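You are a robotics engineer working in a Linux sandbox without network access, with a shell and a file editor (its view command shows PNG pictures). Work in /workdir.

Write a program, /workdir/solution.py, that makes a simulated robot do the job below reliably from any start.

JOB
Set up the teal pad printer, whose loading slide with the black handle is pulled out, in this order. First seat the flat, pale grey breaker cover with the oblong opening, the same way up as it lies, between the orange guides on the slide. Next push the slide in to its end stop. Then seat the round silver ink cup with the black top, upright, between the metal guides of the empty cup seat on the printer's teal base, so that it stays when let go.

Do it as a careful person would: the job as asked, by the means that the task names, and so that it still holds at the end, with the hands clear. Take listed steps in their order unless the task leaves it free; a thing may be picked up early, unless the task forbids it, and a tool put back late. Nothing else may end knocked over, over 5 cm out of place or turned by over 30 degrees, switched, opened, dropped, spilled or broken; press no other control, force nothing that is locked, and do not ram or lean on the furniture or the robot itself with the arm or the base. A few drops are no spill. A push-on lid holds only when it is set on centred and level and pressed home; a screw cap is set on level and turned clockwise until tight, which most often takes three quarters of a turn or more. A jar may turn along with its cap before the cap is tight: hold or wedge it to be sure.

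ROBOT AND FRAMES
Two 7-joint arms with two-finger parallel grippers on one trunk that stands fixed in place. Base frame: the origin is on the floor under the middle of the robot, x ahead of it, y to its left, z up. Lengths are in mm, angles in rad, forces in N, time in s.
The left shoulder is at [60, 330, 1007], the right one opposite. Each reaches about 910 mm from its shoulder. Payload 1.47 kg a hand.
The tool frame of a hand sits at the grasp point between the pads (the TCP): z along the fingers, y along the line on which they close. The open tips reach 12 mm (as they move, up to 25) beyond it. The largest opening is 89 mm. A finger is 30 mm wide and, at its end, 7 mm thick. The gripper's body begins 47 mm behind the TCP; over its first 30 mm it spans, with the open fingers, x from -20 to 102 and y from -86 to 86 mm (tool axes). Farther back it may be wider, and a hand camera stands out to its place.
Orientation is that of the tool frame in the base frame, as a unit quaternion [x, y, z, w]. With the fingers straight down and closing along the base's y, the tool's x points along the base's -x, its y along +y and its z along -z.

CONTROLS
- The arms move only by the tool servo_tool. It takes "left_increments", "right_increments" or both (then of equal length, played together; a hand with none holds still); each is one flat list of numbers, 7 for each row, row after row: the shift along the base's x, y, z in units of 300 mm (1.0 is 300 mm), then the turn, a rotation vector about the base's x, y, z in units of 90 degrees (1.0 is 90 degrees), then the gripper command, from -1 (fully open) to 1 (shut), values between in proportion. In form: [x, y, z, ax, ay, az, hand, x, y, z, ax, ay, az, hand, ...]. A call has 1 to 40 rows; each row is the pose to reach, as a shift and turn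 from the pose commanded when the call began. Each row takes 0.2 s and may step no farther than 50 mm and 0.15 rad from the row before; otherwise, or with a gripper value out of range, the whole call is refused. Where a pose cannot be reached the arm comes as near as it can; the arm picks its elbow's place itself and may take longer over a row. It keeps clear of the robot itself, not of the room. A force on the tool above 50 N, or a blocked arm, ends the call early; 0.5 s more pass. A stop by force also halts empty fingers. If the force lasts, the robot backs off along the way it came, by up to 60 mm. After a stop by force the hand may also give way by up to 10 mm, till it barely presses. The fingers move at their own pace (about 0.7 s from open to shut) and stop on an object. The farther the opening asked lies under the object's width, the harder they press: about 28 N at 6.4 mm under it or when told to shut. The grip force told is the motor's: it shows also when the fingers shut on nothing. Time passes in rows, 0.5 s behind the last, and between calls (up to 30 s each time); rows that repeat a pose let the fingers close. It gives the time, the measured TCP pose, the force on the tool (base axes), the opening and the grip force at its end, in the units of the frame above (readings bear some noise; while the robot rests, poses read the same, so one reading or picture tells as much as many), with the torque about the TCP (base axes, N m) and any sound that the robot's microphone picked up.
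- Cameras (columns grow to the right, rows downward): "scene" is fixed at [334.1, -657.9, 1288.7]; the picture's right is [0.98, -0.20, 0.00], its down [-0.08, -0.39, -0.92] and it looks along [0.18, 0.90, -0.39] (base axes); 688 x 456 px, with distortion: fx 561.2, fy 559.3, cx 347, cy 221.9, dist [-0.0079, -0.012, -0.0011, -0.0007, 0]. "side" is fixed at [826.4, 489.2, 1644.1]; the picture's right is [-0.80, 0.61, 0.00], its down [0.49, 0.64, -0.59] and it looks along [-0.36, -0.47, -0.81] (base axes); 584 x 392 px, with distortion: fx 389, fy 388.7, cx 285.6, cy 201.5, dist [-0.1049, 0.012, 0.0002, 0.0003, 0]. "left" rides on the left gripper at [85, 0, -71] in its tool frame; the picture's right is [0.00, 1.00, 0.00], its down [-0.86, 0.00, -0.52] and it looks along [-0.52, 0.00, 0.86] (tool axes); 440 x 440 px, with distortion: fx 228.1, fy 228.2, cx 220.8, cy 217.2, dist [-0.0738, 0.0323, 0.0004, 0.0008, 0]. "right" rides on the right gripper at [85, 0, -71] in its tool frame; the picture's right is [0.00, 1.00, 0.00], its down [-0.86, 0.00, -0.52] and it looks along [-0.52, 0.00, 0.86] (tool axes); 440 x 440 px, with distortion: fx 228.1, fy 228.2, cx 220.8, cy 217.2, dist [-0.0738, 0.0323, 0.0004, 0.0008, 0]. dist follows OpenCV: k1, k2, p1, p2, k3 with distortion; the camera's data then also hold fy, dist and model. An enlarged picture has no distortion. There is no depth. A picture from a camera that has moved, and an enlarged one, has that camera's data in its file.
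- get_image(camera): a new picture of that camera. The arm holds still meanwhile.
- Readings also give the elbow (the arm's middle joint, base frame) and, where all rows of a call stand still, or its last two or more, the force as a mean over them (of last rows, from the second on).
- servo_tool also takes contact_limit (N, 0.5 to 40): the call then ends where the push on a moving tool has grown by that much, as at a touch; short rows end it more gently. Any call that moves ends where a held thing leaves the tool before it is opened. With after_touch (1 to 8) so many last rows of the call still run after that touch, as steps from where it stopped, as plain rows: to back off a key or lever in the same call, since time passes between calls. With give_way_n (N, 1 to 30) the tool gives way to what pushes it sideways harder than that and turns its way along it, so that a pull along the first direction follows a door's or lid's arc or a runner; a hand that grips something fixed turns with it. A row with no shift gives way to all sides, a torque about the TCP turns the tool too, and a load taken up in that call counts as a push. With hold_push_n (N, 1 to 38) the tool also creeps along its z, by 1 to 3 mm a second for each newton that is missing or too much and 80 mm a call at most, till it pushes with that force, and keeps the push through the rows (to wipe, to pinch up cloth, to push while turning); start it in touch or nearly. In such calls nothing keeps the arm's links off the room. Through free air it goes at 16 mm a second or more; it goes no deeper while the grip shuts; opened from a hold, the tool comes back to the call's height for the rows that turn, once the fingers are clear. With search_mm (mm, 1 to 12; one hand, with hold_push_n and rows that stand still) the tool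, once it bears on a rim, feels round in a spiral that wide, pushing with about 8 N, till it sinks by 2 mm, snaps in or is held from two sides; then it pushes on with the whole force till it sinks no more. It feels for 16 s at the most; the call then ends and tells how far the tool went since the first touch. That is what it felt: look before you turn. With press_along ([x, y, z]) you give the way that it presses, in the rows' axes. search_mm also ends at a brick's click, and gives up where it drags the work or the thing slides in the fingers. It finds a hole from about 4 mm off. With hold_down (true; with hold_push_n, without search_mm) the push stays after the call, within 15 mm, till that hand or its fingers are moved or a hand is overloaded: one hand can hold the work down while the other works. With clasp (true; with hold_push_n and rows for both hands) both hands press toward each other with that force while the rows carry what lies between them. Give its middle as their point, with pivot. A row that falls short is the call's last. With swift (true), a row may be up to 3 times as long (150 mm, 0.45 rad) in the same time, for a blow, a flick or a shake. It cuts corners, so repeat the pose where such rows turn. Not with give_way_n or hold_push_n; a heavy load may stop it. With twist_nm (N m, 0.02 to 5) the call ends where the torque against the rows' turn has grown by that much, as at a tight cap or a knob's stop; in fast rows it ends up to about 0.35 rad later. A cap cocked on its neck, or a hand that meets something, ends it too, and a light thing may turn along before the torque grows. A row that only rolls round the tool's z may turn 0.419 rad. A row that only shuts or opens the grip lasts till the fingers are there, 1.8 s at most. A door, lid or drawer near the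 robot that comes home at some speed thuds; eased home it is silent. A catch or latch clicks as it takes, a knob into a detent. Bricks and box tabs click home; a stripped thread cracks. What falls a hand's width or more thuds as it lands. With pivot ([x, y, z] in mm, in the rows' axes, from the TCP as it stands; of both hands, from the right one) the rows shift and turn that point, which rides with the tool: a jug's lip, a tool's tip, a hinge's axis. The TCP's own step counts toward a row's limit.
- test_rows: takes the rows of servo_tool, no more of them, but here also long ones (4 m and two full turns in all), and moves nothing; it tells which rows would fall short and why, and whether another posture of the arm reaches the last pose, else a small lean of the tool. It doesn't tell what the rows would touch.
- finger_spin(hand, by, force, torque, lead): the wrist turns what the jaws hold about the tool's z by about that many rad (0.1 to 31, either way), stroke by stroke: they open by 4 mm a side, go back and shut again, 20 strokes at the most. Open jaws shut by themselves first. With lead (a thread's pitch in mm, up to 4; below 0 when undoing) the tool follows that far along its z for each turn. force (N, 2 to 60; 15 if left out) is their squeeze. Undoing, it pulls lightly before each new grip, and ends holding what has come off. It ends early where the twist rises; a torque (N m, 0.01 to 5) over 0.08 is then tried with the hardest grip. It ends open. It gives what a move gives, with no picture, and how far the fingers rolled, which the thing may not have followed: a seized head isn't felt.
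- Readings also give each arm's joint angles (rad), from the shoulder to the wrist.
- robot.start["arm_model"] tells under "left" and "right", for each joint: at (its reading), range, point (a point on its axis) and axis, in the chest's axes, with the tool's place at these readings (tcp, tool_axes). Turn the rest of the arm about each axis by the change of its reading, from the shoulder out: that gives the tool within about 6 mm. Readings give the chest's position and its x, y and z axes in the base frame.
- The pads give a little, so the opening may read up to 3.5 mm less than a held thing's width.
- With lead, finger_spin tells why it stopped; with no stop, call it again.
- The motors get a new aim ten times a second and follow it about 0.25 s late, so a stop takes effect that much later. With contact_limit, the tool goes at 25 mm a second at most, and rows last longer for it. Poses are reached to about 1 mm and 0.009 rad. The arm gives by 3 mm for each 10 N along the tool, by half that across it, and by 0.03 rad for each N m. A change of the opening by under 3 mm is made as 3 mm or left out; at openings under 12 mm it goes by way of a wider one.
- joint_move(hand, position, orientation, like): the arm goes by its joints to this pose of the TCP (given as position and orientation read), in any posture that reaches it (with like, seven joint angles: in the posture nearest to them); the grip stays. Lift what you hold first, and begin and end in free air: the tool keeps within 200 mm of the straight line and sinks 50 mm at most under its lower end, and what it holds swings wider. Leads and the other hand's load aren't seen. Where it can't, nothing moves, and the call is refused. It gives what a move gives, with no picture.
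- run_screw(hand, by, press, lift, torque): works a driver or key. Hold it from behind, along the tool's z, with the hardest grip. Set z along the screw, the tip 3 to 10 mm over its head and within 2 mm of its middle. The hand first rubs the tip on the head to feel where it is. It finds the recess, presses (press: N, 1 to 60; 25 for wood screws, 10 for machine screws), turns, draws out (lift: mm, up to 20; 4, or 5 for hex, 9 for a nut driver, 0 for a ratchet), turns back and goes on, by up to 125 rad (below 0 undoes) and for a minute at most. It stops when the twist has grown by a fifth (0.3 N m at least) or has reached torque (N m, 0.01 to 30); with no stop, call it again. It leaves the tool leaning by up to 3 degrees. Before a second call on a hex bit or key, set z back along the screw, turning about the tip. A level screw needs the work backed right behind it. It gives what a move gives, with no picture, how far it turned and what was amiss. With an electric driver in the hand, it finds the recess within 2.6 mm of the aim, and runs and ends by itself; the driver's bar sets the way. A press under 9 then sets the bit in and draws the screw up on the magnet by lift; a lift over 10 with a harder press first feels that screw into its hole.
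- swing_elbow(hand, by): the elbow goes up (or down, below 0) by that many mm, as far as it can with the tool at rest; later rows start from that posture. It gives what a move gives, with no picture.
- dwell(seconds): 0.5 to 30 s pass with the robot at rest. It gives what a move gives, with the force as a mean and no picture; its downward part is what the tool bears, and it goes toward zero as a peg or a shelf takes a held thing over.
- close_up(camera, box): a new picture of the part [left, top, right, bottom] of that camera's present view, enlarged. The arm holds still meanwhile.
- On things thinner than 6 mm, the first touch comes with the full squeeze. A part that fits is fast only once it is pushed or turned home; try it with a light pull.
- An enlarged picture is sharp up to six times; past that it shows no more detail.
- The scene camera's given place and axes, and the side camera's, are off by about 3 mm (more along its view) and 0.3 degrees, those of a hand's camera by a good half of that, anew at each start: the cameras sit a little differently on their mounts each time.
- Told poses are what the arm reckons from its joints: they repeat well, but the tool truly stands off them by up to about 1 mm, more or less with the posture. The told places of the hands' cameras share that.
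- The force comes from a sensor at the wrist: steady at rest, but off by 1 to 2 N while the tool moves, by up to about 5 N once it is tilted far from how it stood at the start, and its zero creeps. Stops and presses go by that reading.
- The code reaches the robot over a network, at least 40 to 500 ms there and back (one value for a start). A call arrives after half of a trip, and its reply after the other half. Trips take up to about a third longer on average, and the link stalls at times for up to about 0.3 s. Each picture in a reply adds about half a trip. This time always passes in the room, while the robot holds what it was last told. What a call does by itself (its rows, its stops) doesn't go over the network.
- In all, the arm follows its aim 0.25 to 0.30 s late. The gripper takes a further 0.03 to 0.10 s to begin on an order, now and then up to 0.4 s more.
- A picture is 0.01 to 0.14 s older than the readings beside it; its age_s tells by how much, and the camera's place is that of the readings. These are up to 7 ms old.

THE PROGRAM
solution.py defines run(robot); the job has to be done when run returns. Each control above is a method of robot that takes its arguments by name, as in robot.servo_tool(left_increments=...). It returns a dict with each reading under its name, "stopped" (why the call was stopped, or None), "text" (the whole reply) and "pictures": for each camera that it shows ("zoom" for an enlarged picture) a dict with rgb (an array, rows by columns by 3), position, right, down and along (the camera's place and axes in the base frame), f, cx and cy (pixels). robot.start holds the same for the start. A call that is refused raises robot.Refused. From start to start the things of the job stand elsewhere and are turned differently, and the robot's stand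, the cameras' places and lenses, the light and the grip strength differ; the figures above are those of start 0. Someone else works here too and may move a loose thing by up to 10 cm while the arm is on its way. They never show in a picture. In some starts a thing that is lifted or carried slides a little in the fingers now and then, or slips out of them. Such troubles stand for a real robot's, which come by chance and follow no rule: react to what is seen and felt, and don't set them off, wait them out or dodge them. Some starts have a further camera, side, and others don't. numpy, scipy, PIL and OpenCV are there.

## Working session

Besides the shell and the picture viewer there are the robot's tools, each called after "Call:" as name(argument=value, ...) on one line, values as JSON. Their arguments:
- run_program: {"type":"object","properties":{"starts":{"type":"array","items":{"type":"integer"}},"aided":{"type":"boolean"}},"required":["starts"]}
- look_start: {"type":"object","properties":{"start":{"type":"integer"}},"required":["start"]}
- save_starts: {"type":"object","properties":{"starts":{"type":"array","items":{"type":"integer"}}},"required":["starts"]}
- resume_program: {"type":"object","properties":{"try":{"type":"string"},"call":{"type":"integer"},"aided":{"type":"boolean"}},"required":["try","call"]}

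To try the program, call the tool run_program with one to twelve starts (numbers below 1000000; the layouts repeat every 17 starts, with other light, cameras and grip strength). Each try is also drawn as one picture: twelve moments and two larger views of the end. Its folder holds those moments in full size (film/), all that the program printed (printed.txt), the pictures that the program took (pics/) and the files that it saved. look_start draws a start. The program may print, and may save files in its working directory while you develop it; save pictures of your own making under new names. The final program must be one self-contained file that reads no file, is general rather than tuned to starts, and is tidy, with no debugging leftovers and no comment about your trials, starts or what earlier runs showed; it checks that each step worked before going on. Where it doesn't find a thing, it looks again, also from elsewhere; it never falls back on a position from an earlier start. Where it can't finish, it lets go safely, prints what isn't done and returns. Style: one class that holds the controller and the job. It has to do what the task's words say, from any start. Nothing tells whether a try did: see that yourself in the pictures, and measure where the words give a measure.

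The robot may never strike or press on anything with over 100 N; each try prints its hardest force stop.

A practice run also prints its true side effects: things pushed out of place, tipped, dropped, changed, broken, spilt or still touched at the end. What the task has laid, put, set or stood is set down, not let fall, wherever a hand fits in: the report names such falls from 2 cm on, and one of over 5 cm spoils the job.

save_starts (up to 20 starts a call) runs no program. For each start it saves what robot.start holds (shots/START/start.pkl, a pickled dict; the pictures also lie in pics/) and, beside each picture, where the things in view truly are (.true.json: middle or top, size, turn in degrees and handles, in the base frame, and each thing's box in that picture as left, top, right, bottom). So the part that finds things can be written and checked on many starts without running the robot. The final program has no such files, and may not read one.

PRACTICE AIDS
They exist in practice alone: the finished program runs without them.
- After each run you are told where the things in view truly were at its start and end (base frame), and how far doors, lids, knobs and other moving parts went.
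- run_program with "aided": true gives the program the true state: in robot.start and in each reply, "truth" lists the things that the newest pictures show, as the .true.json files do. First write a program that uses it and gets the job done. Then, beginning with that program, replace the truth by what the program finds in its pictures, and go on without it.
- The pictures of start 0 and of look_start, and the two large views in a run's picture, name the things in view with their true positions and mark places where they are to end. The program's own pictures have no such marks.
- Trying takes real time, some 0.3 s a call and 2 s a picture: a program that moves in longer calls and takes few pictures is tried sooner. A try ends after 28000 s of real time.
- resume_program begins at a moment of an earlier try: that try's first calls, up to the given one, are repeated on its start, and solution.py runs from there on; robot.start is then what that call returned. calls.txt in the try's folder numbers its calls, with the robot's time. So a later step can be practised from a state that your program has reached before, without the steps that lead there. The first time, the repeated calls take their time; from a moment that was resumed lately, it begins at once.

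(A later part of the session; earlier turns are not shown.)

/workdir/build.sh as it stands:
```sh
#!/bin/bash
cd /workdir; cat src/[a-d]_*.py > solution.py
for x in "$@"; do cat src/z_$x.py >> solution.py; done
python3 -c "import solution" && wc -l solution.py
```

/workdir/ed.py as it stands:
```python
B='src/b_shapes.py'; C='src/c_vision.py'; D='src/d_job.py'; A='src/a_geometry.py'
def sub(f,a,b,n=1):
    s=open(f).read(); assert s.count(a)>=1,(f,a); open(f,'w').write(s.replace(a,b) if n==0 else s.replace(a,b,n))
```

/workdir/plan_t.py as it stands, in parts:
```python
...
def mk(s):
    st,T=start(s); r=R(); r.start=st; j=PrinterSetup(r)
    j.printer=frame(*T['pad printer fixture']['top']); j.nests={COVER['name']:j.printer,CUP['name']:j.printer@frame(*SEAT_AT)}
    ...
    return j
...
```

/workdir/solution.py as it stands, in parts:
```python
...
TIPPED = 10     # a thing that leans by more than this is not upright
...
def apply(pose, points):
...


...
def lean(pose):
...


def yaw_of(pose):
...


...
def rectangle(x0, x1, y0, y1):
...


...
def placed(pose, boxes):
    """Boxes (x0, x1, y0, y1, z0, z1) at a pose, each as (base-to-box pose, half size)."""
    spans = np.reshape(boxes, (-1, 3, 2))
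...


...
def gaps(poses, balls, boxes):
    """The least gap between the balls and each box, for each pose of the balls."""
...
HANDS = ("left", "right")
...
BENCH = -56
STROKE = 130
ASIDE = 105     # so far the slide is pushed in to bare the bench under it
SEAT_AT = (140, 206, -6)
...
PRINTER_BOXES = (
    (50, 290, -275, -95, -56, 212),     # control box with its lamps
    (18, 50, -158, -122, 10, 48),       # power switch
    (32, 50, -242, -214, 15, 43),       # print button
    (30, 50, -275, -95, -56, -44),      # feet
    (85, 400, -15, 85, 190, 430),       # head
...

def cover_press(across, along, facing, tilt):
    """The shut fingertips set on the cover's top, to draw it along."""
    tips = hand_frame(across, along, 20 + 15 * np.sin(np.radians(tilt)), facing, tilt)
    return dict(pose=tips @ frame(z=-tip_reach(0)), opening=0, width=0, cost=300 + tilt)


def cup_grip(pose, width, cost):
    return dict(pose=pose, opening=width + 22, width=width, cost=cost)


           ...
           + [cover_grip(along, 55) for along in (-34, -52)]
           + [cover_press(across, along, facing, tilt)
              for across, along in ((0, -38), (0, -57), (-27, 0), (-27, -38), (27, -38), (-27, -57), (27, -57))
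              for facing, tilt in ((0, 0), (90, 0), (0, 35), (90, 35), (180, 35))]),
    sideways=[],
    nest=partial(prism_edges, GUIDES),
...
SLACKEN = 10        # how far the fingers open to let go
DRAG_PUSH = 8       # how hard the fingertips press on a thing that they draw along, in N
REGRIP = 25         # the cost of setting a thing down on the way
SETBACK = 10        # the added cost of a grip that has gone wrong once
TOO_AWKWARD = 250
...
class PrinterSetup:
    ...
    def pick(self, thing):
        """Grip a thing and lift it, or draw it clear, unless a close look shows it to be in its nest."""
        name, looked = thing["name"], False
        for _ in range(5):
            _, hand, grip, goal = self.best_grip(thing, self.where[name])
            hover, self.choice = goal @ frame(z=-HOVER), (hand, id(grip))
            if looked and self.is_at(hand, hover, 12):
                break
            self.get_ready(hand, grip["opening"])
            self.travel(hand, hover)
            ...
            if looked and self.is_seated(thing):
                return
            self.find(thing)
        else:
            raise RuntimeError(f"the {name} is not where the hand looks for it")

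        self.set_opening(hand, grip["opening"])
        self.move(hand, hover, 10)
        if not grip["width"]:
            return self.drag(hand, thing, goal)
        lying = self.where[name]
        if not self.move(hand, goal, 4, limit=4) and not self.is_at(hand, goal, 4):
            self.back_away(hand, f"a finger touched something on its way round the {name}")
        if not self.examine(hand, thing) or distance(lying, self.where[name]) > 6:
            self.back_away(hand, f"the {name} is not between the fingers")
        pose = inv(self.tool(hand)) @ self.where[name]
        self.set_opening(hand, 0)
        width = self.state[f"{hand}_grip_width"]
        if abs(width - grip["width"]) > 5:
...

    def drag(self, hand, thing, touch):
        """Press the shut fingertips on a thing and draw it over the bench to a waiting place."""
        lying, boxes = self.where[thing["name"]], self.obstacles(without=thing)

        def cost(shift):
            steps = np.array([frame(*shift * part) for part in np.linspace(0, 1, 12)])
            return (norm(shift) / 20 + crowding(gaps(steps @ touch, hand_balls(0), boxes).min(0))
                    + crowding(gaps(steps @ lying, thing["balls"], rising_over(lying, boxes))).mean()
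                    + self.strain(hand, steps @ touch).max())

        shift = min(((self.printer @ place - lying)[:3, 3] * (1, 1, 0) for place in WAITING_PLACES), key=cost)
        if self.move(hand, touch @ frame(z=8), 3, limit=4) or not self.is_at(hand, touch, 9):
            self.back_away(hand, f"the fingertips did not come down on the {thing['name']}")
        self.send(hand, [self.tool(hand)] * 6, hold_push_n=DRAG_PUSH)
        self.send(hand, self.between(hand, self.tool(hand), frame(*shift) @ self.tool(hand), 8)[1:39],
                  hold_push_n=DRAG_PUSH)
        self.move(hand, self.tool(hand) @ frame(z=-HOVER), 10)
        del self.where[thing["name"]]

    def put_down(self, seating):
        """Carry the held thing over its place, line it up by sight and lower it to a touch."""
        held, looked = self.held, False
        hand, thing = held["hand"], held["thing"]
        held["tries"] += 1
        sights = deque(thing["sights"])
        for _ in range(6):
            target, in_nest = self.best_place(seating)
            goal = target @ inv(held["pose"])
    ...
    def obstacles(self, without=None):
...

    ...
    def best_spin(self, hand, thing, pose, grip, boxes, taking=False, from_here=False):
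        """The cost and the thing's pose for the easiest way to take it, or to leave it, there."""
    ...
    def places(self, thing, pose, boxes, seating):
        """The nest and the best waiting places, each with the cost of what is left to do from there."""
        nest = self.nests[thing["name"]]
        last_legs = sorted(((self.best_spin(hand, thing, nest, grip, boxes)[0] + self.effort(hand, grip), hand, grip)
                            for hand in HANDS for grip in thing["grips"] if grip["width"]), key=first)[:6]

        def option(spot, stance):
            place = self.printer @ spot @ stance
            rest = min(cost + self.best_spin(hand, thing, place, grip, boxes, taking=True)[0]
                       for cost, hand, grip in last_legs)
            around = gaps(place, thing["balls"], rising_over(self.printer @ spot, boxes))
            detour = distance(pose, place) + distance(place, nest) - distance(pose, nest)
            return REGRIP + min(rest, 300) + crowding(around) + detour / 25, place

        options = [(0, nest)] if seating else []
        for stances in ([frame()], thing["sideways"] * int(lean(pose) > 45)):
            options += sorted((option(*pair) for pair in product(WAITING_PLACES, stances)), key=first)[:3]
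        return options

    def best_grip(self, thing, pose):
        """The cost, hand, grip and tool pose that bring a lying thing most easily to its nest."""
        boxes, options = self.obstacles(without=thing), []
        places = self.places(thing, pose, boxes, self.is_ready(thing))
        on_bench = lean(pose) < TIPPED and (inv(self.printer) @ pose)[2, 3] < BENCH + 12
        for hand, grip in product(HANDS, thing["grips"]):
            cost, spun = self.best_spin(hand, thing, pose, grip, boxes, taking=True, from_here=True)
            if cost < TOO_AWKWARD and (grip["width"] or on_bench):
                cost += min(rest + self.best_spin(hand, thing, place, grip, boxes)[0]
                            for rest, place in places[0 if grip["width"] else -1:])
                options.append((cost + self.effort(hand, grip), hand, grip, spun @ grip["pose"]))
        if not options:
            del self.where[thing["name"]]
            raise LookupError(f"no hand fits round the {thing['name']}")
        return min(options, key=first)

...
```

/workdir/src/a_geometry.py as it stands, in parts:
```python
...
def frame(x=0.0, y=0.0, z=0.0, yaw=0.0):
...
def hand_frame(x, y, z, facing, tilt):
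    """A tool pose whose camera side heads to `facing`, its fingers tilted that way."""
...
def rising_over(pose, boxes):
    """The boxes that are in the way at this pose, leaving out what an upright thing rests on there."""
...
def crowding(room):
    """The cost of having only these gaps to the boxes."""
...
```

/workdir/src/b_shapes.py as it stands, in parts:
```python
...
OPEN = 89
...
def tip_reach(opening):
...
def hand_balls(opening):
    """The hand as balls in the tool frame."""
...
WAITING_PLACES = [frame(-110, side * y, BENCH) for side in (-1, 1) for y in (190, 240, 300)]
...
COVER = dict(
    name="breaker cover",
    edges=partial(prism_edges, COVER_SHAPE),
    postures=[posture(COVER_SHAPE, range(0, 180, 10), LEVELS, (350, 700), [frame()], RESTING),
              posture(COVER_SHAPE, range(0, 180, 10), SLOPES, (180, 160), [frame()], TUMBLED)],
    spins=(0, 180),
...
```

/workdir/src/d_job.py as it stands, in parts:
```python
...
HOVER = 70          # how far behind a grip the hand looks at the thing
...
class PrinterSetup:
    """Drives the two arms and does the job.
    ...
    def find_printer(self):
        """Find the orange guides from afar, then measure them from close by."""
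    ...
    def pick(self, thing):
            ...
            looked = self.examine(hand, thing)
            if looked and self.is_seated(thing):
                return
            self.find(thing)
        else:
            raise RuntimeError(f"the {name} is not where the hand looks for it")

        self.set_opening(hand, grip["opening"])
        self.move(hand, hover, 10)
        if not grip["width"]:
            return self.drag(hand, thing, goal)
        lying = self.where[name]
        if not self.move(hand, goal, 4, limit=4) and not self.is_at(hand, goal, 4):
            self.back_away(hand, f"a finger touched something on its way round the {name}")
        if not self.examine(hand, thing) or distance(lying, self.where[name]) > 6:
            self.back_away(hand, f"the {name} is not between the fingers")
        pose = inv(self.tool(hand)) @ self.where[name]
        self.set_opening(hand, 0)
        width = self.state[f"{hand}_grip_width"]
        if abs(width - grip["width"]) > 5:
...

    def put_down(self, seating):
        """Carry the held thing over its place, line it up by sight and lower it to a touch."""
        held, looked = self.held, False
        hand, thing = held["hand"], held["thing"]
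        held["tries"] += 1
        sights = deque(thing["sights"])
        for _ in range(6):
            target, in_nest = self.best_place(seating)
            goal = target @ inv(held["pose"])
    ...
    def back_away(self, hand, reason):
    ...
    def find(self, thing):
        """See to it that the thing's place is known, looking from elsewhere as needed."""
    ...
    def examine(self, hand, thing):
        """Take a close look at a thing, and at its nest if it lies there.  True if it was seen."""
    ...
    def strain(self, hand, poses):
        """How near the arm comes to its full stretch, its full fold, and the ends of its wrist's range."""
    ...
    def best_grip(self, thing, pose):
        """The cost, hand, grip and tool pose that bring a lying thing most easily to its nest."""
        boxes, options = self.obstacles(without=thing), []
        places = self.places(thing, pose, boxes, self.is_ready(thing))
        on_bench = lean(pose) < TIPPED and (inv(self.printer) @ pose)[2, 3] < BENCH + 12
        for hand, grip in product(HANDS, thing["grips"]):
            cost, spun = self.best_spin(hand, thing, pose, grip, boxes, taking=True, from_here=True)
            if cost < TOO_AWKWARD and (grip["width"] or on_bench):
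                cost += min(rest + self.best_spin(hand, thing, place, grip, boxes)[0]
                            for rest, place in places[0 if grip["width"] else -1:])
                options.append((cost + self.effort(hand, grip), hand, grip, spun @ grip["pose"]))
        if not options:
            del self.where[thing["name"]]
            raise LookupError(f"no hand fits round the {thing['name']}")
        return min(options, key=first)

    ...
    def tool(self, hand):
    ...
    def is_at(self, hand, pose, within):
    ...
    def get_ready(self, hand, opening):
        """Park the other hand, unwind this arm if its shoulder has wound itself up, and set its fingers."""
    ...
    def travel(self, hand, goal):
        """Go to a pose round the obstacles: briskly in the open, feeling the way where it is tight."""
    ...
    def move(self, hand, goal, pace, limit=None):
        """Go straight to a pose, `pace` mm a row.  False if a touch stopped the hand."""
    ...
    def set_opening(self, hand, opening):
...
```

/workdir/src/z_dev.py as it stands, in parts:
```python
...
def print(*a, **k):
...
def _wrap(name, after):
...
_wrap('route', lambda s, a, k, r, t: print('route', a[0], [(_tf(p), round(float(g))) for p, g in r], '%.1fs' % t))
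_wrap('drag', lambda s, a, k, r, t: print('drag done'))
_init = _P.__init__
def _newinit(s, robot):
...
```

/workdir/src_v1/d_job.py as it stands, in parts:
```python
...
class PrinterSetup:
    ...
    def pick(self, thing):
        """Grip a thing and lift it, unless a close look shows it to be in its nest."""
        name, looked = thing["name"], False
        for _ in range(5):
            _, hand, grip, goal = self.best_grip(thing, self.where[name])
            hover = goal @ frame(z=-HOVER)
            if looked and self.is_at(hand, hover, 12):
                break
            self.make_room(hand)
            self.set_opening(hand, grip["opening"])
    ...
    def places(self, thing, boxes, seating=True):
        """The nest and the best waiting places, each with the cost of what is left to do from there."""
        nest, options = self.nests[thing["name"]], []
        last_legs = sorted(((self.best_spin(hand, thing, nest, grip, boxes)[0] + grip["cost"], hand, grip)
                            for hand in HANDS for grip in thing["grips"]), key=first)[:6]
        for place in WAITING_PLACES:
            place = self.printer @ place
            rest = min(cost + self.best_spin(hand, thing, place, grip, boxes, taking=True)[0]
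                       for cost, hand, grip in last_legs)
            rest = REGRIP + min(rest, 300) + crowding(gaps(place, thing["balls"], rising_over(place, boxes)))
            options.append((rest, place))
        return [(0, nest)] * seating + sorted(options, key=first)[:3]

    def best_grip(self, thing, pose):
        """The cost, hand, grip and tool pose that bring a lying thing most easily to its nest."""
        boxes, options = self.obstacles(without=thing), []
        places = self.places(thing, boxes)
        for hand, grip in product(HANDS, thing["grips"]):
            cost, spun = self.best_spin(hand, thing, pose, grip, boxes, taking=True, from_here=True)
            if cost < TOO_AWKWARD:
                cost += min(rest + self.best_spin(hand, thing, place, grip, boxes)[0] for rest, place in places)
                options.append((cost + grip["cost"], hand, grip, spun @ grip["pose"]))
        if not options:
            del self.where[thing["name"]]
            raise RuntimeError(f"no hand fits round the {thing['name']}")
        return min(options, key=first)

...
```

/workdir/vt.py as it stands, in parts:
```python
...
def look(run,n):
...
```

```bash
cd /workdir && sed -n '/#9 /,/#45 /p' runs/015_start8/log.txt | cut -c1-250; grep -n "stopped" runs/015_start8/log.txt | grep -v "contact_limit\|has grown" | cut -c1-300 | tail -12
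```

```text
  #9  64.8s r n7 ( 469.9 -170.4 1079.8 | f  29.9 t 30.1) err 0.5 0.003  w88.9 F [0.0, -0.5, 0.2] J [0.3, -0.5, 0.0, 2.4, 0.1, 0.7, -0.3] e1288  
  #10 look 6 right
survey [('ink cup', '( 579.0  233.6  820.9 |   -0.0)', 0.5)] unknown: ['breaker cover']  C[- | 49 33 33 32 31 26] K[98] 2.2s
route right [('( 380.0 -360.0 1130.0 | f  -0.0 t 25.0)', 180)] 0.0s
  #11  69.4s r n7 ( 379.5 -359.9 1130.1 | f   0.1 t 25.0) err 0.5 0.003  w88.9 F [0.3, -0.3, -0.2] J [-0.0, -0.9, -0.1, 2.4, -0.0, 1.2, -0.1] e1233  
route left [('( 470.0  260.0 1080.0 | f -30.0 t 30.0)', 207)] 0.1s
  #12  71.5s l n7 ( 469.9  260.0 1080.6 | f -30.2 t 30.2) err 0.6 0.004  w88.9 F [0.5, 0.3, -0.9] J [0.8, -0.7, -0.6, 2.4, -0.3, 0.8, -0.2] e1260  
  #13 look 7 left
survey [('ink cup', '( 573.6  227.8  817.5 |   -0.0)', 0.3)] unknown: ['breaker cover']  C[59 | 53 48 33 30 30 28] K[96] 2.4s
  #14  75.9s l n3 ( 469.8  260.0 1080.5 | f -30.2 t 30.2) err 0.1 0.000  w0.0 F [0.5, 0.2, -1.0] J [0.8, -0.7, -0.6, 2.4, -0.3, 0.8, -0.2] e1260  
route left [('( 451.2   -7.0  933.6 | f -90.0 t  0.0)', 28)] 0.1s
  #15  79.9s l n15 ( 451.4   -7.1  933.4 | f -90.3 t  0.3) err 0.3 0.008  w0.0 F [-0.1, 0.3, 0.1] J [1.3, 0.2, -0.7, 1.9, 0.2, 1.1, -1.0] e1281  
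  #16  82.2s l n8 ( 451.4   -7.1  898.3 | f -89.8 t  0.2) err 0.4 0.005 5 w0.0 F [-0.1, 0.3, 0.2] J [1.3, 0.3, -0.6, 2.0, 0.2, 1.0, -1.0] e1277  
  #17  90.6s l n39 ( 564.9   -7.0  898.7 | f -89.8 t  0.2) err 0.3 0.004 8 w0.0 F [-0.7, 0.4, -0.3] J [1.0, 0.6, -0.6, 1.5, 0.4, 1.1, -1.2] e1225  
  #18  91.9s l n3 ( 568.1   -6.6  898.7 | f -89.9 t  0.3) err 0.4 0.006 8 w0.0 F [-1.2, -0.6, 0.0] J [1.0, 0.6, -0.6, 1.5, 0.4, 1.1, -1.2] e1223  
  #19  93.4s l n4 ( 556.1   -6.6  898.7 | f -89.8 t  0.3) err 0.0 0.001  w0.0 F [0.0, 0.1, -0.1] J [1.1, 0.6, -0.6, 1.6, 0.3, 1.1, -1.2] e1230  
  #20  95.0s l n5 ( 555.9   -6.8  944.2 | f -89.8 t  0.4) err 0.6 0.003  w0.0 F [0.1, 0.0, 0.0] J [1.1, 0.5, -0.6, 1.5, 0.3, 1.2, -1.2] e1238  
  #21  96.9s l n3 ( 556.0   -6.7  944.2 | f -89.8 t  0.3) err 0.1 0.003  w88.9 F [0.1, 0.1, -0.1] J [1.1, 0.5, -0.6, 1.5, 0.3, 1.2, -1.2] e1238  
route left [('( 570.1   63.1  981.6 | f   0.0 t 40.0)', 41)] 0.1s
  #22 101.6s l n20 ( 570.4   63.2  981.4 | f   0.0 t 39.6) err 0.3 0.007  w88.9 F [0.6, -0.4, -1.2] J [1.9, 0.2, -1.4, 2.2, -0.4, 0.3, 0.9] e1291  
  #23 look 8 left
nest True ( 745.7   -6.6  872.1 |    0.1)  G[85]
survey [('ink cup', '( 574.6  227.9  816.0 |   -0.0)', 0.4)] unknown: ['breaker cover']  C[- - - 13 6 18 7 -] K[100] 1.1s
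Trying to seat the breaker cover: the breaker cover is nowhere to be seen
  #24 look 9 left
survey [('ink cup', '( 574.6  228.2  815.7 |   -0.0)', 0.5)] unknown: ['breaker cover']  C[- | 32 31 28 27 27 23] K[100] 2.3s
  #25 look 10 right
survey [('breaker cover', '( 610.0  -58.0  820.9 |   -1.7)', 0.2)] unknown: []  C[97 67 24 6 23 24 - 17] K[-] 1.1s
grip 689 right ( -27.0  -57.0   44.4 | f  90.0 t  0.0) ( 581.3 -114.2  865.3 | f  88.3 t  0.0) 0.7s
route left [('( 380.0  360.0 1130.0 | f  -0.0 t 25.0)', 75)] 0.1s
  #26 110.3s l n11 ( 379.7  360.3 1129.8 | f  -0.1 t 25.2) err 0.5 0.004  w88.9 F [0.3, -0.1, -0.9] J [2.5, 0.9, -2.8, 2.4, 0.5, 1.3, -0.5] e1220  
  #27 112.2s r n3 ( 380.2 -359.7 1130.0 | f   0.2 t 25.0) err 0.1 0.000  w0.0 F [0.3, 0.0, -0.5] J [-0.0, -0.9, -0.1, 2.4, -0.0, 1.2, -0.1] e1235  
route right [('( 581.3 -114.2  935.3 | f  88.3 t  0.0)', 42)] 0.1s
  #28 116.5s r n18 ( 581.9 -114.2  934.6 | f  88.2 t  0.4) err 0.9 0.007  w0.0 F [0.0, -0.6, -0.1] J [0.4, 0.3, -0.1, 1.7, 0.0, 1.1, -1.2] e1265  
  #29 look 11 right
survey [('breaker cover', '( 605.3  -55.4  822.1 |   -1.9)', 0.3)] unknown: []  C[100] K[-] 0.0s
grip 679 right ( -27.0  -57.0   44.4 | f  90.0 t  0.0) ( 576.4 -111.5  866.5 | f  88.1 t  0.0) 0.7s
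  #30 118.5s r n2 ( 576.3 -112.1  937.1 | f  88.1 t  0.2) err 0.9 0.003  w0.0 F [0.3, -0.2, -0.4] J [0.4, 0.3, -0.1, 1.7, 0.0, 1.1, -1.2] e1268  
  #31 124.7s r n28 ( 575.7 -111.1  864.3 | f  88.1 t  0.2) err 5.9 0.003 4 w0.0 F [-0.1, -0.2, 0.6] J [0.4, 0.4, -0.0, 1.8, 0.0, 0.9, -1.2] e1255 stopped in row 28 (right hand): the force on the tool changed by as much as was asked; the commanded pos
  #32 126.6s r n6 ( 575.9 -110.9  864.2 | f  88.1 t  0.2) err 0.3 0.000  w0.0 F [-4.0, -2.1, 8.4] J [0.4, 0.4, -0.0, 1.8, 0.0, 0.9, -1.2] e1255  
  #33 131.5s r n21 ( 504.6 -247.9  844.3 | f  88.4 t  1.0) err 20.8 0.016  w0.0 F [2.3, 7.3, 7.9] J [0.3, 0.1, -0.1, 2.3, 0.0, 0.7, -1.4] e1292  
  #34 133.8s r n8 ( 500.0 -253.1  907.5 | f  88.1 t  0.2) err 9.0 0.016  w0.0 F [0.1, 0.0, -0.6] J [0.3, -0.0, -0.1, 2.2, -0.0, 0.9, -1.4] e1300  
drag done
  #35 look 12 right
survey [] unknown: ['breaker cover']  C[7 | 26 17 12 9 7 6] K[-] 2.3s
  #36 look 13 left
survey [('ink cup', '( 575.5  226.5  816.6 |    0.0)', 0.7)] unknown: ['breaker cover']  C[20 | 27 25 21 20 20 19] K[100] 2.3s
route right [('( 380.0 -360.0 1130.0 | f  -0.0 t 25.0)', 77)] 0.0s
  #37 143.0s r n18 ( 380.0 -360.1 1129.8 | f   0.2 t 25.1) err 0.2 0.004  w0.0 F [0.5, -0.5, -0.5] J [-0.1, -0.9, 0.0, 2.4, 0.1, 1.2, -0.2] e1235  
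  #38 joint_move left [379.8, 360.4, 1129.8] [-0.0, -0.9, -0.1, 2.4, -0.0, 1.2, -0.1] [-133.0, 330.9, 1233.9] None
route left [('( 420.0   60.0 1110.0 | f  -0.0 t 35.0)', 253)] 0.0s
  #39 152.7s l n9 ( 420.2   59.5 1109.6 | f   0.3 t 34.8) err 0.7 0.008  w88.9 F [0.2, 0.5, -1.3] J [-0.1, -0.6, 0.7, 2.3, 0.0, 0.9, 0.6] e1272  
  #40 look 14 left
survey [('breaker cover', '( 605.8  -62.1  815.5 |   -2.2)', 1.0), ('ink cup', '( 574.5  227.6  817.1 |   -0.0)', 0.5)] unknown: []  C[64 57 87 32 - 16 - 49] K[95] 0.9s
grip 679 right ( -27.0  -57.0   44.4 | f  90.0 t  0.0) ( 576.6 -118.0  859.9 | f  87.8 t  0.0) 0.7s
route left [('( 380.0  360.0 1130.0 | f  -0.0 t 25.0)', 252)] 0.0s
  #41 157.0s l n9 ( 379.4  360.5 1130.3 | f  -0.1 t 25.0) err 0.8 0.002  w88.9 F [0.3, -0.4, -0.7] J [0.0, -0.9, -0.1, 2.4, -0.0, 1.2, -0.1] e1234  
route right [('( 576.6 -118.0  929.9 | f  87.8 t  0.0)', 45)] 0.1s
  #42 161.3s r n18 ( 576.4 -117.5  930.3 | f  87.7 t  0.0) err 0.7 0.001  w0.0 F [-0.2, -0.1, -0.4] J [0.3, 0.3, 0.1, 1.7, -0.0, 1.1, -1.1] e1268  
  #43 look 15 right
survey [('breaker cover', '( 605.2  -55.5  821.3 |   -1.8)', 0.3)] unknown: []  C[100] K[-] 0.0s
grip 680 right ( -27.0  -57.0   44.4 | f  90.0 t  0.0) ( 576.4 -111.6  865.7 | f  88.2 t  0.0) 0.8s
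  #44 163.4s r n2 ( 576.6 -112.2  935.5 | f  88.2 t  0.0) err 0.7 0.001  w0.0 F [0.2, -0.3, -0.5] J [0.3, 0.3, 0.1, 1.7, -0.0, 1.1, -1.1] e1267  
  #45 169.3s r n27 ( 576.2 -111.8  864.3 | f  88.2 t  0.0) err 6.6 0.001 4 w0.0 F [0.0, -0.4, 0.3] J [0.3, 0.4, 0.1, 1.8, -0.1, 0.9, -1.1] e1254 stopped in row 26 (right hand): the force on the tool changed by as much as was asked; the commanded pose
191:  #105 327.6s r n27 ( 575.9 -123.9  868.4 | f  88.0 t 34.7) err 4.0 0.007 4 w0.0 F [0.2, 0.2, 0.5] J [-0.3, 0.4, 0.6, 2.0, 0.6, 0.7, -1.8] e1261 stopped in row 27 (right hand): the force on the tool changed by as much as was asked; the commanded pose now lies on the row's li 
193:  #107 334.2s r n20 ( 517.0 -216.5  848.8 | f  88.8 t 37.3) err 53.3 0.067  w0.0 F [0.2, -0.2, -0.5] J [-0.5, 0.2, 0.6, 2.3, 0.8, 0.8, -2.2] e1283 stopped in row 20 (right hand): the force on the tool passed its limit at 52 N (the readings are from after the stop); the command 
216:  #118 365.2s r n27 ( 576.5 -111.3  864.3 | f  87.7 t  0.1) err 6.3 0.005 4 w0.0 F [0.3, -0.1, -0.9] J [-0.4, 0.6, 1.0, 1.8, -0.6, 1.1, -0.7] e1224 stopped in row 26 (right hand): the force on the tool changed by as much as was asked; the commanded pose now lies on the row's li 
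241:  #132 408.2s r n28 ( 576.6 -111.9  864.0 | f  88.4 t  0.2) err 6.1 0.005 4 w0.0 F [0.3, -0.2, -0.1] J [0.4, 0.4, -0.0, 1.8, 0.0, 0.9, -1.2] e1255 stopped in row 27 (right hand): the force on the tool changed by as much as was asked; the commanded pose now lies on the row's li 
265:  #145 446.1s r n27 ( 576.2 -113.9  864.3 | f  88.9 t  0.2) err 6.1 0.003 4 w0.0 F [-1.0, -0.9, 3.0] J [0.3, 0.4, 0.1, 1.8, -0.1, 0.9, -1.1] e1255 stopped in row 26 (right hand): the force on the tool changed by as much as was asked; the commanded pose now lies on the row's li 
289:  #158 484.3s r n28 ( 576.9 -114.5  864.4 | f  89.4 t  0.2) err 6.1 0.004 4 w0.0 F [-1.7, -1.6, 4.3] J [0.2, 0.4, 0.2, 1.8, -0.1, 0.9, -1.1] e1254 stopped in row 27 (right hand): the force on the tool changed by as much as was asked; the commanded pose now lies on the row's li 
314:  #171 522.3s r n28 ( 576.5 -107.9  868.3 | f  89.3 t 35.2) err 3.4 0.007 4 w0.0 F [0.5, -0.4, -0.2] J [0.2, 0.4, -0.0, 2.0, 0.8, 0.9, -1.9] e1261 stopped in row 28 (right hand): the force on the tool changed by as much as was asked; the commanded pose now lies on the row's li 
326:  #178 542.1s r n27 ( 576.1 -126.7  868.3 | f  89.5 t 35.2) err 3.3 0.004 4 w0.0 F [-0.2, -0.7, 0.4] J [0.2, 0.3, 0.0, 2.0, 0.8, 0.9, -1.9] e1264 stopped in row 27 (right hand): the force on the tool changed by as much as was asked; the commanded pose now lies on the row's li 
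338:  #185 562.1s r n28 ( 576.4 -107.6  868.5 | f  89.6 t 34.8) err 3.2 0.006 4 w0.0 F [0.0, -0.7, -0.2] J [0.2, 0.4, 0.1, 2.0, 0.8, 0.8, -1.9] e1262 stopped in row 28 (right hand): the force on the tool changed by as much as was asked; the commanded pose now lies on the row's li 
351:  #193 584.9s r n28 ( 568.2 -117.8  868.7 | f  -0.6 t 34.8) err 3.7 0.008 4 w0.0 F [0.5, -0.6, -0.5] J [-1.8, -0.3, 2.2, 2.4, -0.3, 0.1, 0.8] e1274 stopped in row 28 (right hand): the force on the tool changed by as much as was asked; the commanded pose now lies on the row's li 
353:  #195 588.2s r n20 ( 564.5 -134.8  867.6 | f  -0.4 t 35.3) err 137.1 0.013  w0.0 F [0.8, -0.8, -0.6] J [-1.7, -0.3, 2.1, 2.4, -0.3, 0.0, 0.8] e1278 stopped in row 5 (right hand): the force on the tool passed its limit at 50 N (the readings are from after the stop); the commande 
365:  #201 601.8s r n28 ( 567.0 -117.8  868.5 | f  -0.5 t 34.7) err 3.9 0.006 4 w0.0 F [0.9, -0.8, -0.6] J [-1.8, -0.3, 2.2, 2.4, -0.3, 0.0, 0.8] e1275 stopped in row 28 (right hand): the force on the tool changed by as much as was asked; the commanded pose now lies on the row's li 
```

View /workdir/runs/015_start8/film.png

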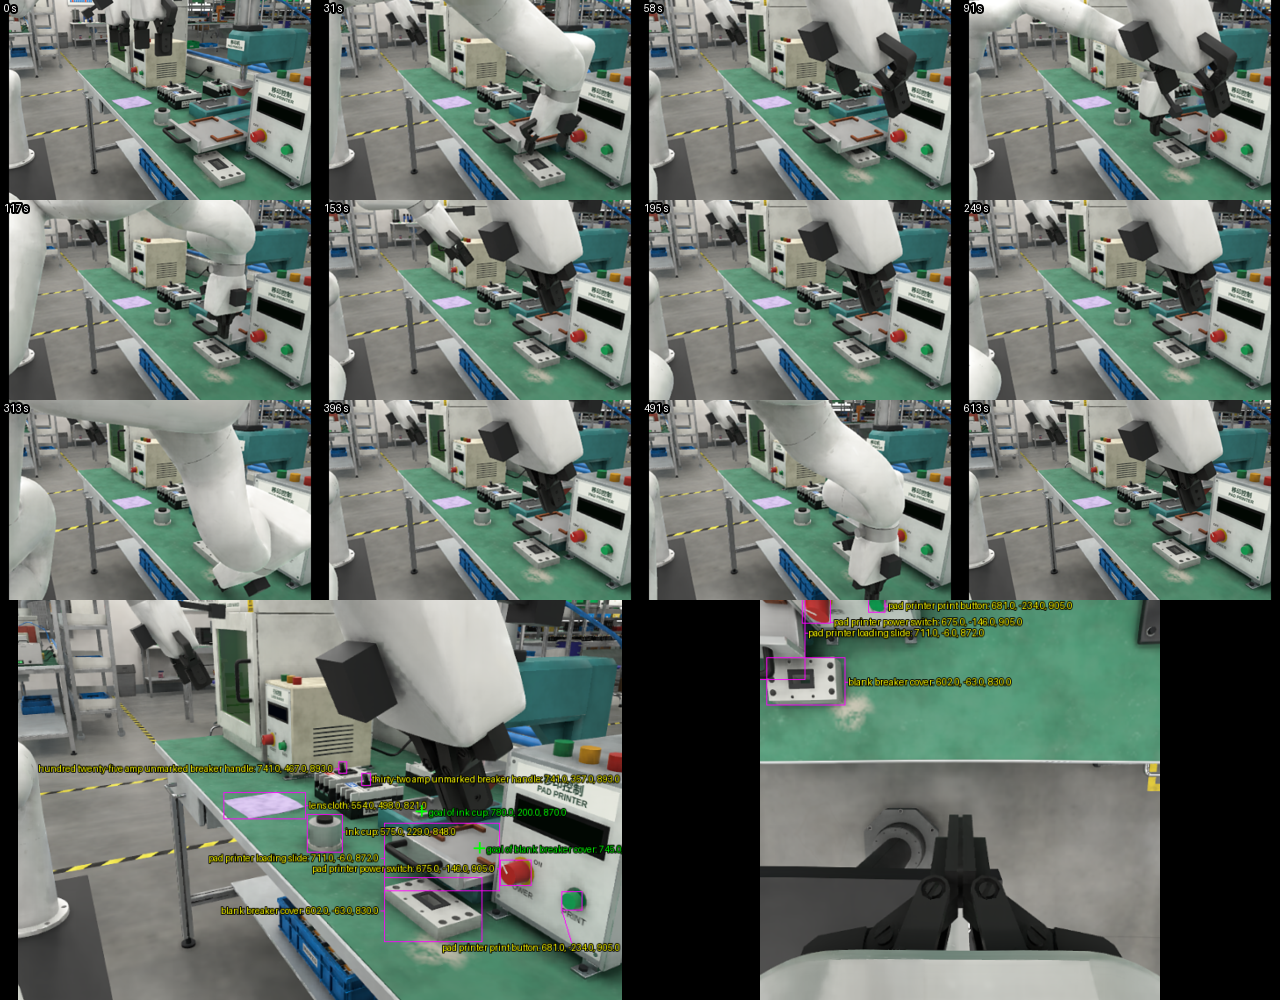

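```bash
cd /workdir && cat > src/z_exp.py <<'E'


def run(robot):
    s = PrinterSetup(robot); s.find_printer(); s.find(COVER)
    _, hand, grip, goal = s.best_grip(COVER, s.where[COVER['name']])
    s.get_ready(hand, OPEN); s.travel(hand, goal @ frame(z=-HOVER)); s.examine(hand, COVER)
    c = s.where[COVER['name']]
    if (inv(c) @ goal)[1, 0] < 0: c = c @ frame(yaw=180)
    for label, x, y, op, tilt in (('flat', 0, -40, 16, 40), ('holes', 0, -56, 39, 40), ('pair', 11.5, -56, 16, 40), ('slot', -22, 0, 37, 40), ('slotshut', 0, 0, 0, 40)):
        t = np.radians(tilt)
        tips = hand_frame(x, y + 15 * np.cos(t), 20 + 15 * np.sin(t), 90, tilt)
        g = c @ tips @ frame(z=-tip_reach(op))
        s.move(hand, frame(z=25) @ g, 8); s.set_opening(hand, op); s.move(hand, frame(z=6) @ g, 8)
        s.move(hand, frame(z=-14) @ g, 1.5, limit=4)
        builtins.print(label, 'dz %.1f' % (s.tool(hand) - g)[2, 3], s.state[hand + '_ft_force'])
        s.look(hand)
        if label in ('holes', 'slot'):
            s.set_opening(hand, 14); builtins.print(' width', s.state[hand + '_grip_width']); s.look(hand); s.set_opening(hand, op)
        s.move(hand, frame(z=25) @ g, 8)
E
./build.sh dev exp
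```

```text
1157 solution.py
```

Call:
run_program(starts=[12])

```text
start 12: the program ran to its end; ended at 90 s after 46 calls; force stops 0; side effects: none; picture: runs/016_start12/film.png
truly, at the start (base frame, mm): blank breaker cover middle [582.0, -264.0, 830.0], turned -66.0 degrees; pad printer fixture top [640.0, 44.0, 876.0], turned -90.0 degrees; pad printer loading slide middle [605.0, 44.0, 872.0], slid to 130.0 (shut 0.0, open 130.0); ink cup middle [491.0, 161.0, 848.0], turned 149.0 degrees; ink cup seat top [780.0, 250.0, 870.0], turned -90.0 degrees; pad printer power switch middle [675.0, -96.0, 905.0], turned to 0.0 degrees (shut 0.0, open 90.0); pad printer print button middle [681.0, -184.0, 905.0], slid to -0.0 (shut 0.0, open 2.0); pad printer printing pad middle [770.0, 80.0, 1000.0], slid to -0.0 (shut 0.0, open 70.0)
truly, at the end (base frame, mm): blank breaker cover middle [582.0, -266.0, 830.0], turned -66.0 degrees; pad printer fixture top [640.0, 44.0, 876.0], turned -90.0 degrees; pad printer loading slide middle [605.0, 44.0, 872.0], slid to 130.0 (shut 0.0, open 130.0); ink cup middle [491.0, 161.0, 848.0], turned 149.0 degrees; ink cup seat top [780.0, 250.0, 870.0], turned -90.0 degrees; pad printer print button middle [681.0, -184.0, 905.0], slid to -0.0 (shut 0.0, open 2.0); pad printer power switch middle [675.0, -96.0, 905.0], turned to 0.0 degrees (shut 0.0, open 90.0); lens cloth middle [554.0, 548.0, 821.0], its own corners [[476.0, 611.0, 824.0], [491.0, 474.0, 821.0], [628.0, 486.0, 824.0], [613.0, 623.0, 821.0]], 100% lying open; pad printer printing pad middle [770.0, 80.0, 1000.0], slid to -0.0 (shut 0.0, open 70.0); thirty-two amp unmarked breaker handle middle [741.0, 380.0, 893.0], turned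 to -18.0 degrees (shut -18.0, open 18.0)
truly, parts that move: pad printer loading slide slides from 0 (shut) to 130 (open) mm: 130 at the start, 130 to 130 on the way, 130 at the end; pad printer power switch turns from 0 (shut) to 90 (open) degrees: 0 at the start, 0 to 0 on the way, 0 at the end; pad printer print button slides from 0 (shut) to 2 (open) mm: -0 at the start, -0 to -0 on the way, -0 at the end; pad printer printing pad slides from 0 (shut) to 70 (open) mm: -0 at the start, -0 to -0 on the way, -0 at the end; thirty-two amp unmarked breaker handle turns from -18 (shut) to 18 (open) degrees: -18 at the start, -18 to -18 on the way, -18 at the end; hundred twenty-five amp unmarked breaker handle turns from -18 (shut) to 18 (open) degrees: -18 at the start, -18 to -18 on the way, -18 at the end
flat dz 3.0 [-0.2, -0.2, 0.8]
holes dz 2.9 [-0.4, -0.2, 0.6]
 width 13.5
pair dz 3.1 [-0.1, -0.2, 0.8]
slot dz -10.4 [-0.2, -0.2, 0.6]
 width 29.7
slotshut dz -10.6 [-0.1, -0.2, 0.6]
```

```bash
cd /workdir && python3 - <<'E'
from ed import *
import re
s=open(B).read()
a=s.index('def cover_press'); b=s.index('def cup_grip')
s=s[:a]+'''def wall_grip(side, tilt):
    """A grip on the wall beside the cover's opening, with a corner of one fingertip dipped into that."""
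    corner = hand_frame(22.5 * side, -11 / np.tan(np.radians(2 * tilt)), 10, 90, tilt)
    return dict(pose=corner @ frame(x=15, z=-tip_reach(38)), opening=38, width=30, cost=100)


'''+s[b:]
a=s.index('           + [cover_press'); b=s.index('    sideways=[],')
s=s[:a]+'           + [wall_grip(side, tilt) for side in (-1, 1) for tilt in (35, 45, 55)]),\n'+s[b:]
s=s.replace('ASIDE = 105 ','ASIDE = 114 ')
open(B,'w').write(s)
s=open(D).read()
a=s.index('    def drag('); b=s.index('    def put_down(')
s=s[:a]+s[b:]
open(D,'w').write(s)
sub(D,'''        if not grip["width"]:
            return self.drag(hand, thing, goal)
''','')
sub(D,'Grip a thing and lift it, or draw it clear, unless','Grip a thing and lift it, unless')
sub(D,'''DRAG_PUSH = 8       # how hard the fingertips press on a thing that they draw along, in N
''','')
sub(D,' for grip in thing["grips"] if grip["width"]), key=first)',' for grip in thing["grips"]), key=first)')
sub(D,'''        on_bench = lean(pose) < TIPPED and (inv(self.printer) @ pose)[2, 3] < BENCH + 12
''','')
sub(D,'''            if cost < TOO_AWKWARD and (grip["width"] or on_bench):
                cost += min(rest + self.best_spin(hand, thing, place, grip, boxes)[0]
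                            for rest, place in places[0 if grip["width"] else -1:])
''','''            if cost < TOO_AWKWARD:
                cost += min(rest + self.best_spin(hand, thing, place, grip, boxes)[0] for rest, place in places)
''')
sub('src/z_dev.py',"_wrap('drag', lambda s, a, k, r, t: print('drag done'))\n",'')
E
./build.sh dev; python3 - <<'E'
from solution import *
for t in (35,45,55):
    g=wall_grip(1,t)['pose']; print(t, apply(g,[[-15,0,tip_reach(38)],[15,0,tip_reach(38)],[0,0,0]]).round(1).tolist())
E
cat > mc.py <<'E'
from plan_t import *
import builtins
rng=np.random.default_rng(int(sys.argv[1]))
def take(j,pose):
    boxes=j.obstacles(without=COVER); best=[]
    for hand,grip in product(HANDS,COVER['grips']):
        c,_=j.best_spin(hand,COVER,pose,grip,boxes,taking=True); best.append((c,grip['width']))
    return min(c for c,w in best if w==75),min(c for c,w in best if w<75)
rows=[]
for s in range(17):
    j=mk(s); c0=j.where[COVER['name']]; n=0
    while n<20:
        a=rng.uniform(0,2*np.pi); r=rng.uniform(40,100); c=frame(r*np.cos(a),r*np.sin(a))@c0
        rel=inv(j.printer)@c; corners=apply(rel,np.c_[rectangle(-37.5,37.5,-65,65),[0]*4])
        if corners[:,0].min()<-190 or gaps(c,COVER['balls'],placed(j.printer,PRINTER_BOXES)).min()<2: continue
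        n+=1; j.nests[COVER['name']]=j.printer; o=take(j,c); j.nests[COVER['name']]=j.printer@frame(ASIDE); a=take(j,c) if min(o)>120 else (0,0)
        rows.append((s,*rel[:2,3],yaw_of(rel)%180,*o,*a))
rows=np.array(rows); np.save('mc%s.npy'%sys.argv[1],rows)
o=rows[:,4:6].min(1); a=rows[:,6:].min(1)
builtins.print('n',len(rows),'plain ok',(rows[:,4]<250).mean(),'with wall',(o<250).mean(),'with aside',(np.minimum(o,a)<250).mean())
np.set_printoptions(suppress=True,linewidth=150); builtins.print(rows[o>=250].round())
E
python3 mc.py 1
```

```text
1111 solution.py
n 340 plain ok 0.9676470588235294 with wall 0.9705882352941176 with aside 0.9941176470588236
[[   8.  -21.  -79.  176. 1411.  906. 1412.  408.]
 [   8.  -20.  -81.  176. 1409.  865. 1409.  446.]
 [   8.  -25.  -74.  176. 1011.  929. 1011.  232.]
 [  11.  -82.  -96.   63. 2064. 1861.    0.    0.]
 [  11.  -69.  -55.   63. 2001. 3941.    0.    5.]
 [  11. -102. -121.   63.  279.  761.    0.    0.]
 [  11.  -83. -117.   63.  756.  832.    0.    0.]
 [  11.  -79.  -71.   63. 2089. 2681.    0.    1.]
 [  11.  -65. -102.   63. 2154. 1310.    0.    2.]
 [  11.  -88. -123.   63.  381.  657.    0.    0.]]
```

```bash
cd /workdir && ./build.sh dev resume
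```

```text
1124 solution.py
```

Call:
resume_program(try="011_start8", call=14)

```text
start 8: the program ran to its end; ended at 452 s after 146 calls; force stops 0; side effects: none; picture: runs/017_start8/film.png
truly, at the start (base frame, mm): blank breaker cover middle [562.0, -128.0, 830.0], turned -4.0 degrees; pad printer fixture top [640.0, -6.0, 876.0], turned -90.0 degrees; pad printer loading slide middle [605.0, -6.0, 872.0], slid to 130.0 (shut 0.0, open 130.0); ink cup middle [575.0, 229.0, 848.0], turned -112.0 degrees; ink cup seat top [780.0, 200.0, 870.0], turned -90.0 degrees; pad printer power switch middle [675.0, -146.0, 905.0], turned to 0.0 degrees (shut 0.0, open 90.0); pad printer print button middle [681.0, -234.0, 905.0], slid to -0.0 (shut 0.0, open 2.0); pad printer printing pad middle [770.0, 30.0, 1000.0], slid to -0.0 (shut 0.0, open 70.0); thirty-two amp unmarked breaker handle middle [741.0, 357.0, 893.0], turned to -18.0 degrees (shut -18.0, open 18.0)
truly, at the end (base frame, mm): blank breaker cover middle [605.0, -60.0, 830.0], turned -2.0 degrees; pad printer fixture top [640.0, -6.0, 876.0], turned -90.0 degrees; pad printer loading slide middle [605.0, -6.0, 872.0], slid to 130.0 (shut 0.0, open 130.0); ink cup middle [575.0, 229.0, 848.0], turned -112.0 degrees; ink cup seat top [780.0, 200.0, 870.0], turned -90.0 degrees; lens cloth middle [554.0, 498.0, 821.0], its own corners [[476.0, 561.0, 824.0], [491.0, 424.0, 821.0], [628.0, 436.0, 824.0], [613.0, 573.0, 821.0]], 100% lying open; pad printer print button middle [681.0, -234.0, 905.0], slid to -0.0 (shut 0.0, open 2.0); pad printer power switch middle [675.0, -146.0, 905.0], turned to 0.0 degrees (shut 0.0, open 90.0); thirty-two amp unmarked breaker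 handle middle [741.0, 357.0, 893.0], turned to -18.0 degrees (shut -18.0, open 18.0); hundred twenty-five amp unmarked breaker handle middle [741.0, 467.0, 893.0], turned to -18.0 degrees (shut -18.0, open 18.0)
truly, parts that move: pad printer loading slide slides from 0 (shut) to 130 (open) mm: 130 at the start, 15 to 130 on the way, 130 at the end; pad printer power switch turns from 0 (shut) to 90 (open) degrees: 0 at the start, 0 to 0 on the way, 0 at the end; pad printer print button slides from 0 (shut) to 2 (open) mm: -0 at the start, -0 to -0 on the way, -0 at the end; pad printer printing pad slides from 0 (shut) to 70 (open) mm: -0 at the start, -0 to -0 on the way, -0 at the end; thirty-two amp unmarked breaker handle turns from -18 (shut) to 18 (open) degrees: -18 at the start, -18 to -18 on the way, -18 at the end; hundred twenty-five amp unmarked breaker handle turns from -18 (shut) to 18 (open) degrees: -18 at the start, -18 to -18 on the way, -18 at the end
#23 Trying to seat the breaker cover: the breaker cover is nowhere to be seen
#36 Trying to seat the breaker cover: no hand fits round the breaker cover
#59 Trying to seat the breaker cover: the breaker cover is nowhere to be seen
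#71 Trying to seat the breaker cover: no hand fits round the breaker cover
#95 Trying to seat the breaker cover: the breaker cover is nowhere to be seen
#107 Trying to seat the breaker cover: no hand fits round the breaker cover
#131 Trying to seat the breaker cover: the breaker cover is nowhere to be seen
#145 Trying to seat the breaker cover: no hand fits round the breaker cover
#146 Not done: seat the breaker cover; push the slide in; seat the ink cup
```

```bash
cd /workdir && cat > movers.py <<'E'
import re,glob,sys,numpy as np
for f in sorted(glob.glob('runs/*/log.txt')):
    last={}; out=[]
    for l in open(f):
        if l.startswith('place') or 'slipped' in l or 'DROP' in l: last={k:v for k,v in last.items() if 0} if l.startswith('place') else last
        if l.startswith('survey'):
            for n,x,y,z,yaw in re.findall(r"\('([a-z ]+)', '\( *([-\d.]+) +([-\d.]+) +([-\d.]+) \| +([-\d.]+)",l):
                p=np.array([x,y,z,yaw],float)
                if n in last and np.hypot(*(p-last[n])[:2])>18 and abs(p[2]-820)<12 and abs(last[n][2]-820)<12: out.append((n,last[n][:2].round().tolist(),(p-last[n]).round().tolist()))
                last[n]=p
    if out: print(f,out)
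E
python3 movers.py; grep -c slipped runs/*/log.txt | grep -v ":0"; ls runs | wc -l
```

```text
runs/010_start3/log.txt [('ink cup', [492.0, 373.0], [-0.0, -70.0, 2.0, 0.0]), ('ink cup', [492.0, 303.0], [-0.0, -25.0, 0.0, -0.0])]
runs/010_start4/log.txt [('breaker cover', [619.0, -102.0], [-8.0, -89.0, -2.0, -1.0])]
runs/010_start6/log.txt [('breaker cover', [550.0, -190.0], [-2.0, -60.0, 7.0, 3.0]), ('breaker cover', [548.0, -249.0], [-0.0, -30.0, 0.0, 0.0])]
runs/011_start10/log.txt [('breaker cover', [543.0, -213.0], [-19.0, 48.0, -1.0, -2.0])]
runs/011_start8/log.txt [('breaker cover', [562.0, -124.0], [44.0, 62.0, 8.0, -177.0])]
runs/012_start15/log.txt [('ink cup', [492.0, 465.0], [54.0, -84.0, 0.0, 0.0])]
runs/012_start7/log.txt [('breaker cover', [550.0, -176.0], [-11.0, -79.0, 3.0, -0.0])]
runs/010_start5/log.txt:1
runs/010_start7/log.txt:1
runs/012_start14/log.txt:2
runs/012_start7/log.txt:1
runs/012_start8/log.txt:3
32
```

```bash
cd /workdir && python3 - <<'E'
from ed import *
s=open(B).read()
a=s.index('def wall_grip'); b=s.index('def cup_grip')
s=s[:a]+'''def cover_hook(along, facing, tilt):
    """No grip, but a corner of the shut fingertips dipped into the cover's opening, to draw it along."""
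    corner = hand_frame(0, along, 14, facing, tilt)
    return dict(pose=corner @ frame(x=15, z=-tip_reach(0)), opening=0, width=0, cost=200)


'''+s[b:]
s=s.replace("[wall_grip(side, tilt) for side in (-1, 1) for tilt in (35, 45, 55)]","[cover_hook(along, facing, tilt) for along, facing in ((-6, 0), (6, 0), (0, 90)) for tilt in (40, 55)]")
open(B,'w').write(s)
sub(D,'''    def put_down(self''','''    def drag(self, hand, thing, hooked):
        """Hook a thing and draw it over the bench to a waiting place."""
        lying, boxes = self.where[thing["name"]], self.obstacles(without=thing)

        def cost(shift):
            steps = np.array([frame(*shift * part) for part in np.linspace(0, 1, 12)])
            return (norm(shift) / 20 + crowding(gaps(steps @ hooked, hand_balls(0), boxes)).mean()
                    + crowding(gaps(steps @ lying, thing["balls"], rising_over(lying, boxes))).mean()
                    + self.strain(hand, steps @ hooked).max())

        shift = min(((self.printer @ place - lying)[:3, 3] * (1, 1, 0) for place in WAITING_PLACES), key=cost)
        self.move(hand, frame(z=15) @ hooked, 4, limit=4)
        if self.move(hand, frame(z=-10) @ hooked, 2, limit=4) or not self.is_at(hand, hooked, 9):
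            self.back_away(hand, f"the fingertips did not come down into the {thing['name']}")
        self.move(hand, frame(*shift[:2], 1) @ self.tool(hand), 4, limit=10)
        self.where[thing["name"]] = frame(*(self.tool(hand) - hooked)[:2, 3]) @ lying
        self.move(hand, frame(z=15) @ self.tool(hand), 6)
        self.move(hand, self.tool(hand) @ frame(z=-HOVER), 10)
        self.examine(hand, thing)

    def put_down(self''')
sub(D,'''        self.move(hand, hover, 10)
''','''        self.move(hand, hover, 10)
        if not grip["width"]:
            return self.drag(hand, thing, goal)
''')
sub(D,'Grip a thing and lift it, unless','Grip a thing and lift it, or draw it clear, unless')
sub(D,' for grip in thing["grips"]), key=first)',' for grip in thing["grips"] if grip["width"]), key=first)')
sub(D,'''            if cost < TOO_AWKWARD:
                cost += min(rest + self.best_spin(hand, thing, place, grip, boxes)[0] for rest, place in places)
''','''            if cost < TOO_AWKWARD and (grip["width"] or on_bench):
                cost += min(rest + self.best_spin(hand, thing, place, grip, boxes)[0]
                            for rest, place in places[0 if grip["width"] else -1:])
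''')
sub(D,'''        for hand, grip in product(HANDS, thing["grips"]):
''','''        on_bench = lean(pose) < TIPPED and (inv(self.printer) @ pose)[2, 3] < BENCH + 12
        for hand, grip in product(HANDS, thing["grips"]):
''')
E
./build.sh dev; sed -i 's/while n<20/while n<(40 if s in (0,3,4,6,7,8,11) else 0)/' mc.py; python3 mc.py 1
python3 - <<'E'
from plan_t import *
j=mk(8); j.nests[COVER['name']]=j.printer@frame(ASIDE); j.where[COVER['name']]=frame(605,-60,820,-2); j.best_grip(COVER,j.where[COVER['name']])
E
```

```text
1135 solution.py
n 280 plain ok 0.9321428571428572 with wall 0.9678571428571429 with aside 1.0
[[   8.  -67.  -25.  176.  317. 2597.   78.    7.]
 [   8.  -31.  -89.  176.  330.  394.  330.   63.]
 [  11.  -94.  -84.   63.  960.  312.    0.    0.]
 [  11.  -61.  -80.   63. 2093.  516.    0.    3.]
 [  11.  -54.  -71.   63. 2051. 1185.    1.    6.]
 [  11.  -51.  -80.   63. 2063.  508.    1.    4.]
 [  11.  -49.  -78.   63. 2022.  535.    1.    5.]
 [  11.  -50.  -59.   63. 2012. 2049.    1.   18.]
 [  11.  -78.  -56.   63. 1894. 2844.    0.    2.]]
grip 684 left ( -11.4   -6.0   40.3 | f  -0.0 t 55.0) ( 593.4  -65.6  860.3 | f  -2.0 t 55.0) 0.5s
```

```bash
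cd /workdir && ./build.sh dev resume
```

```text
1148 solution.py
```

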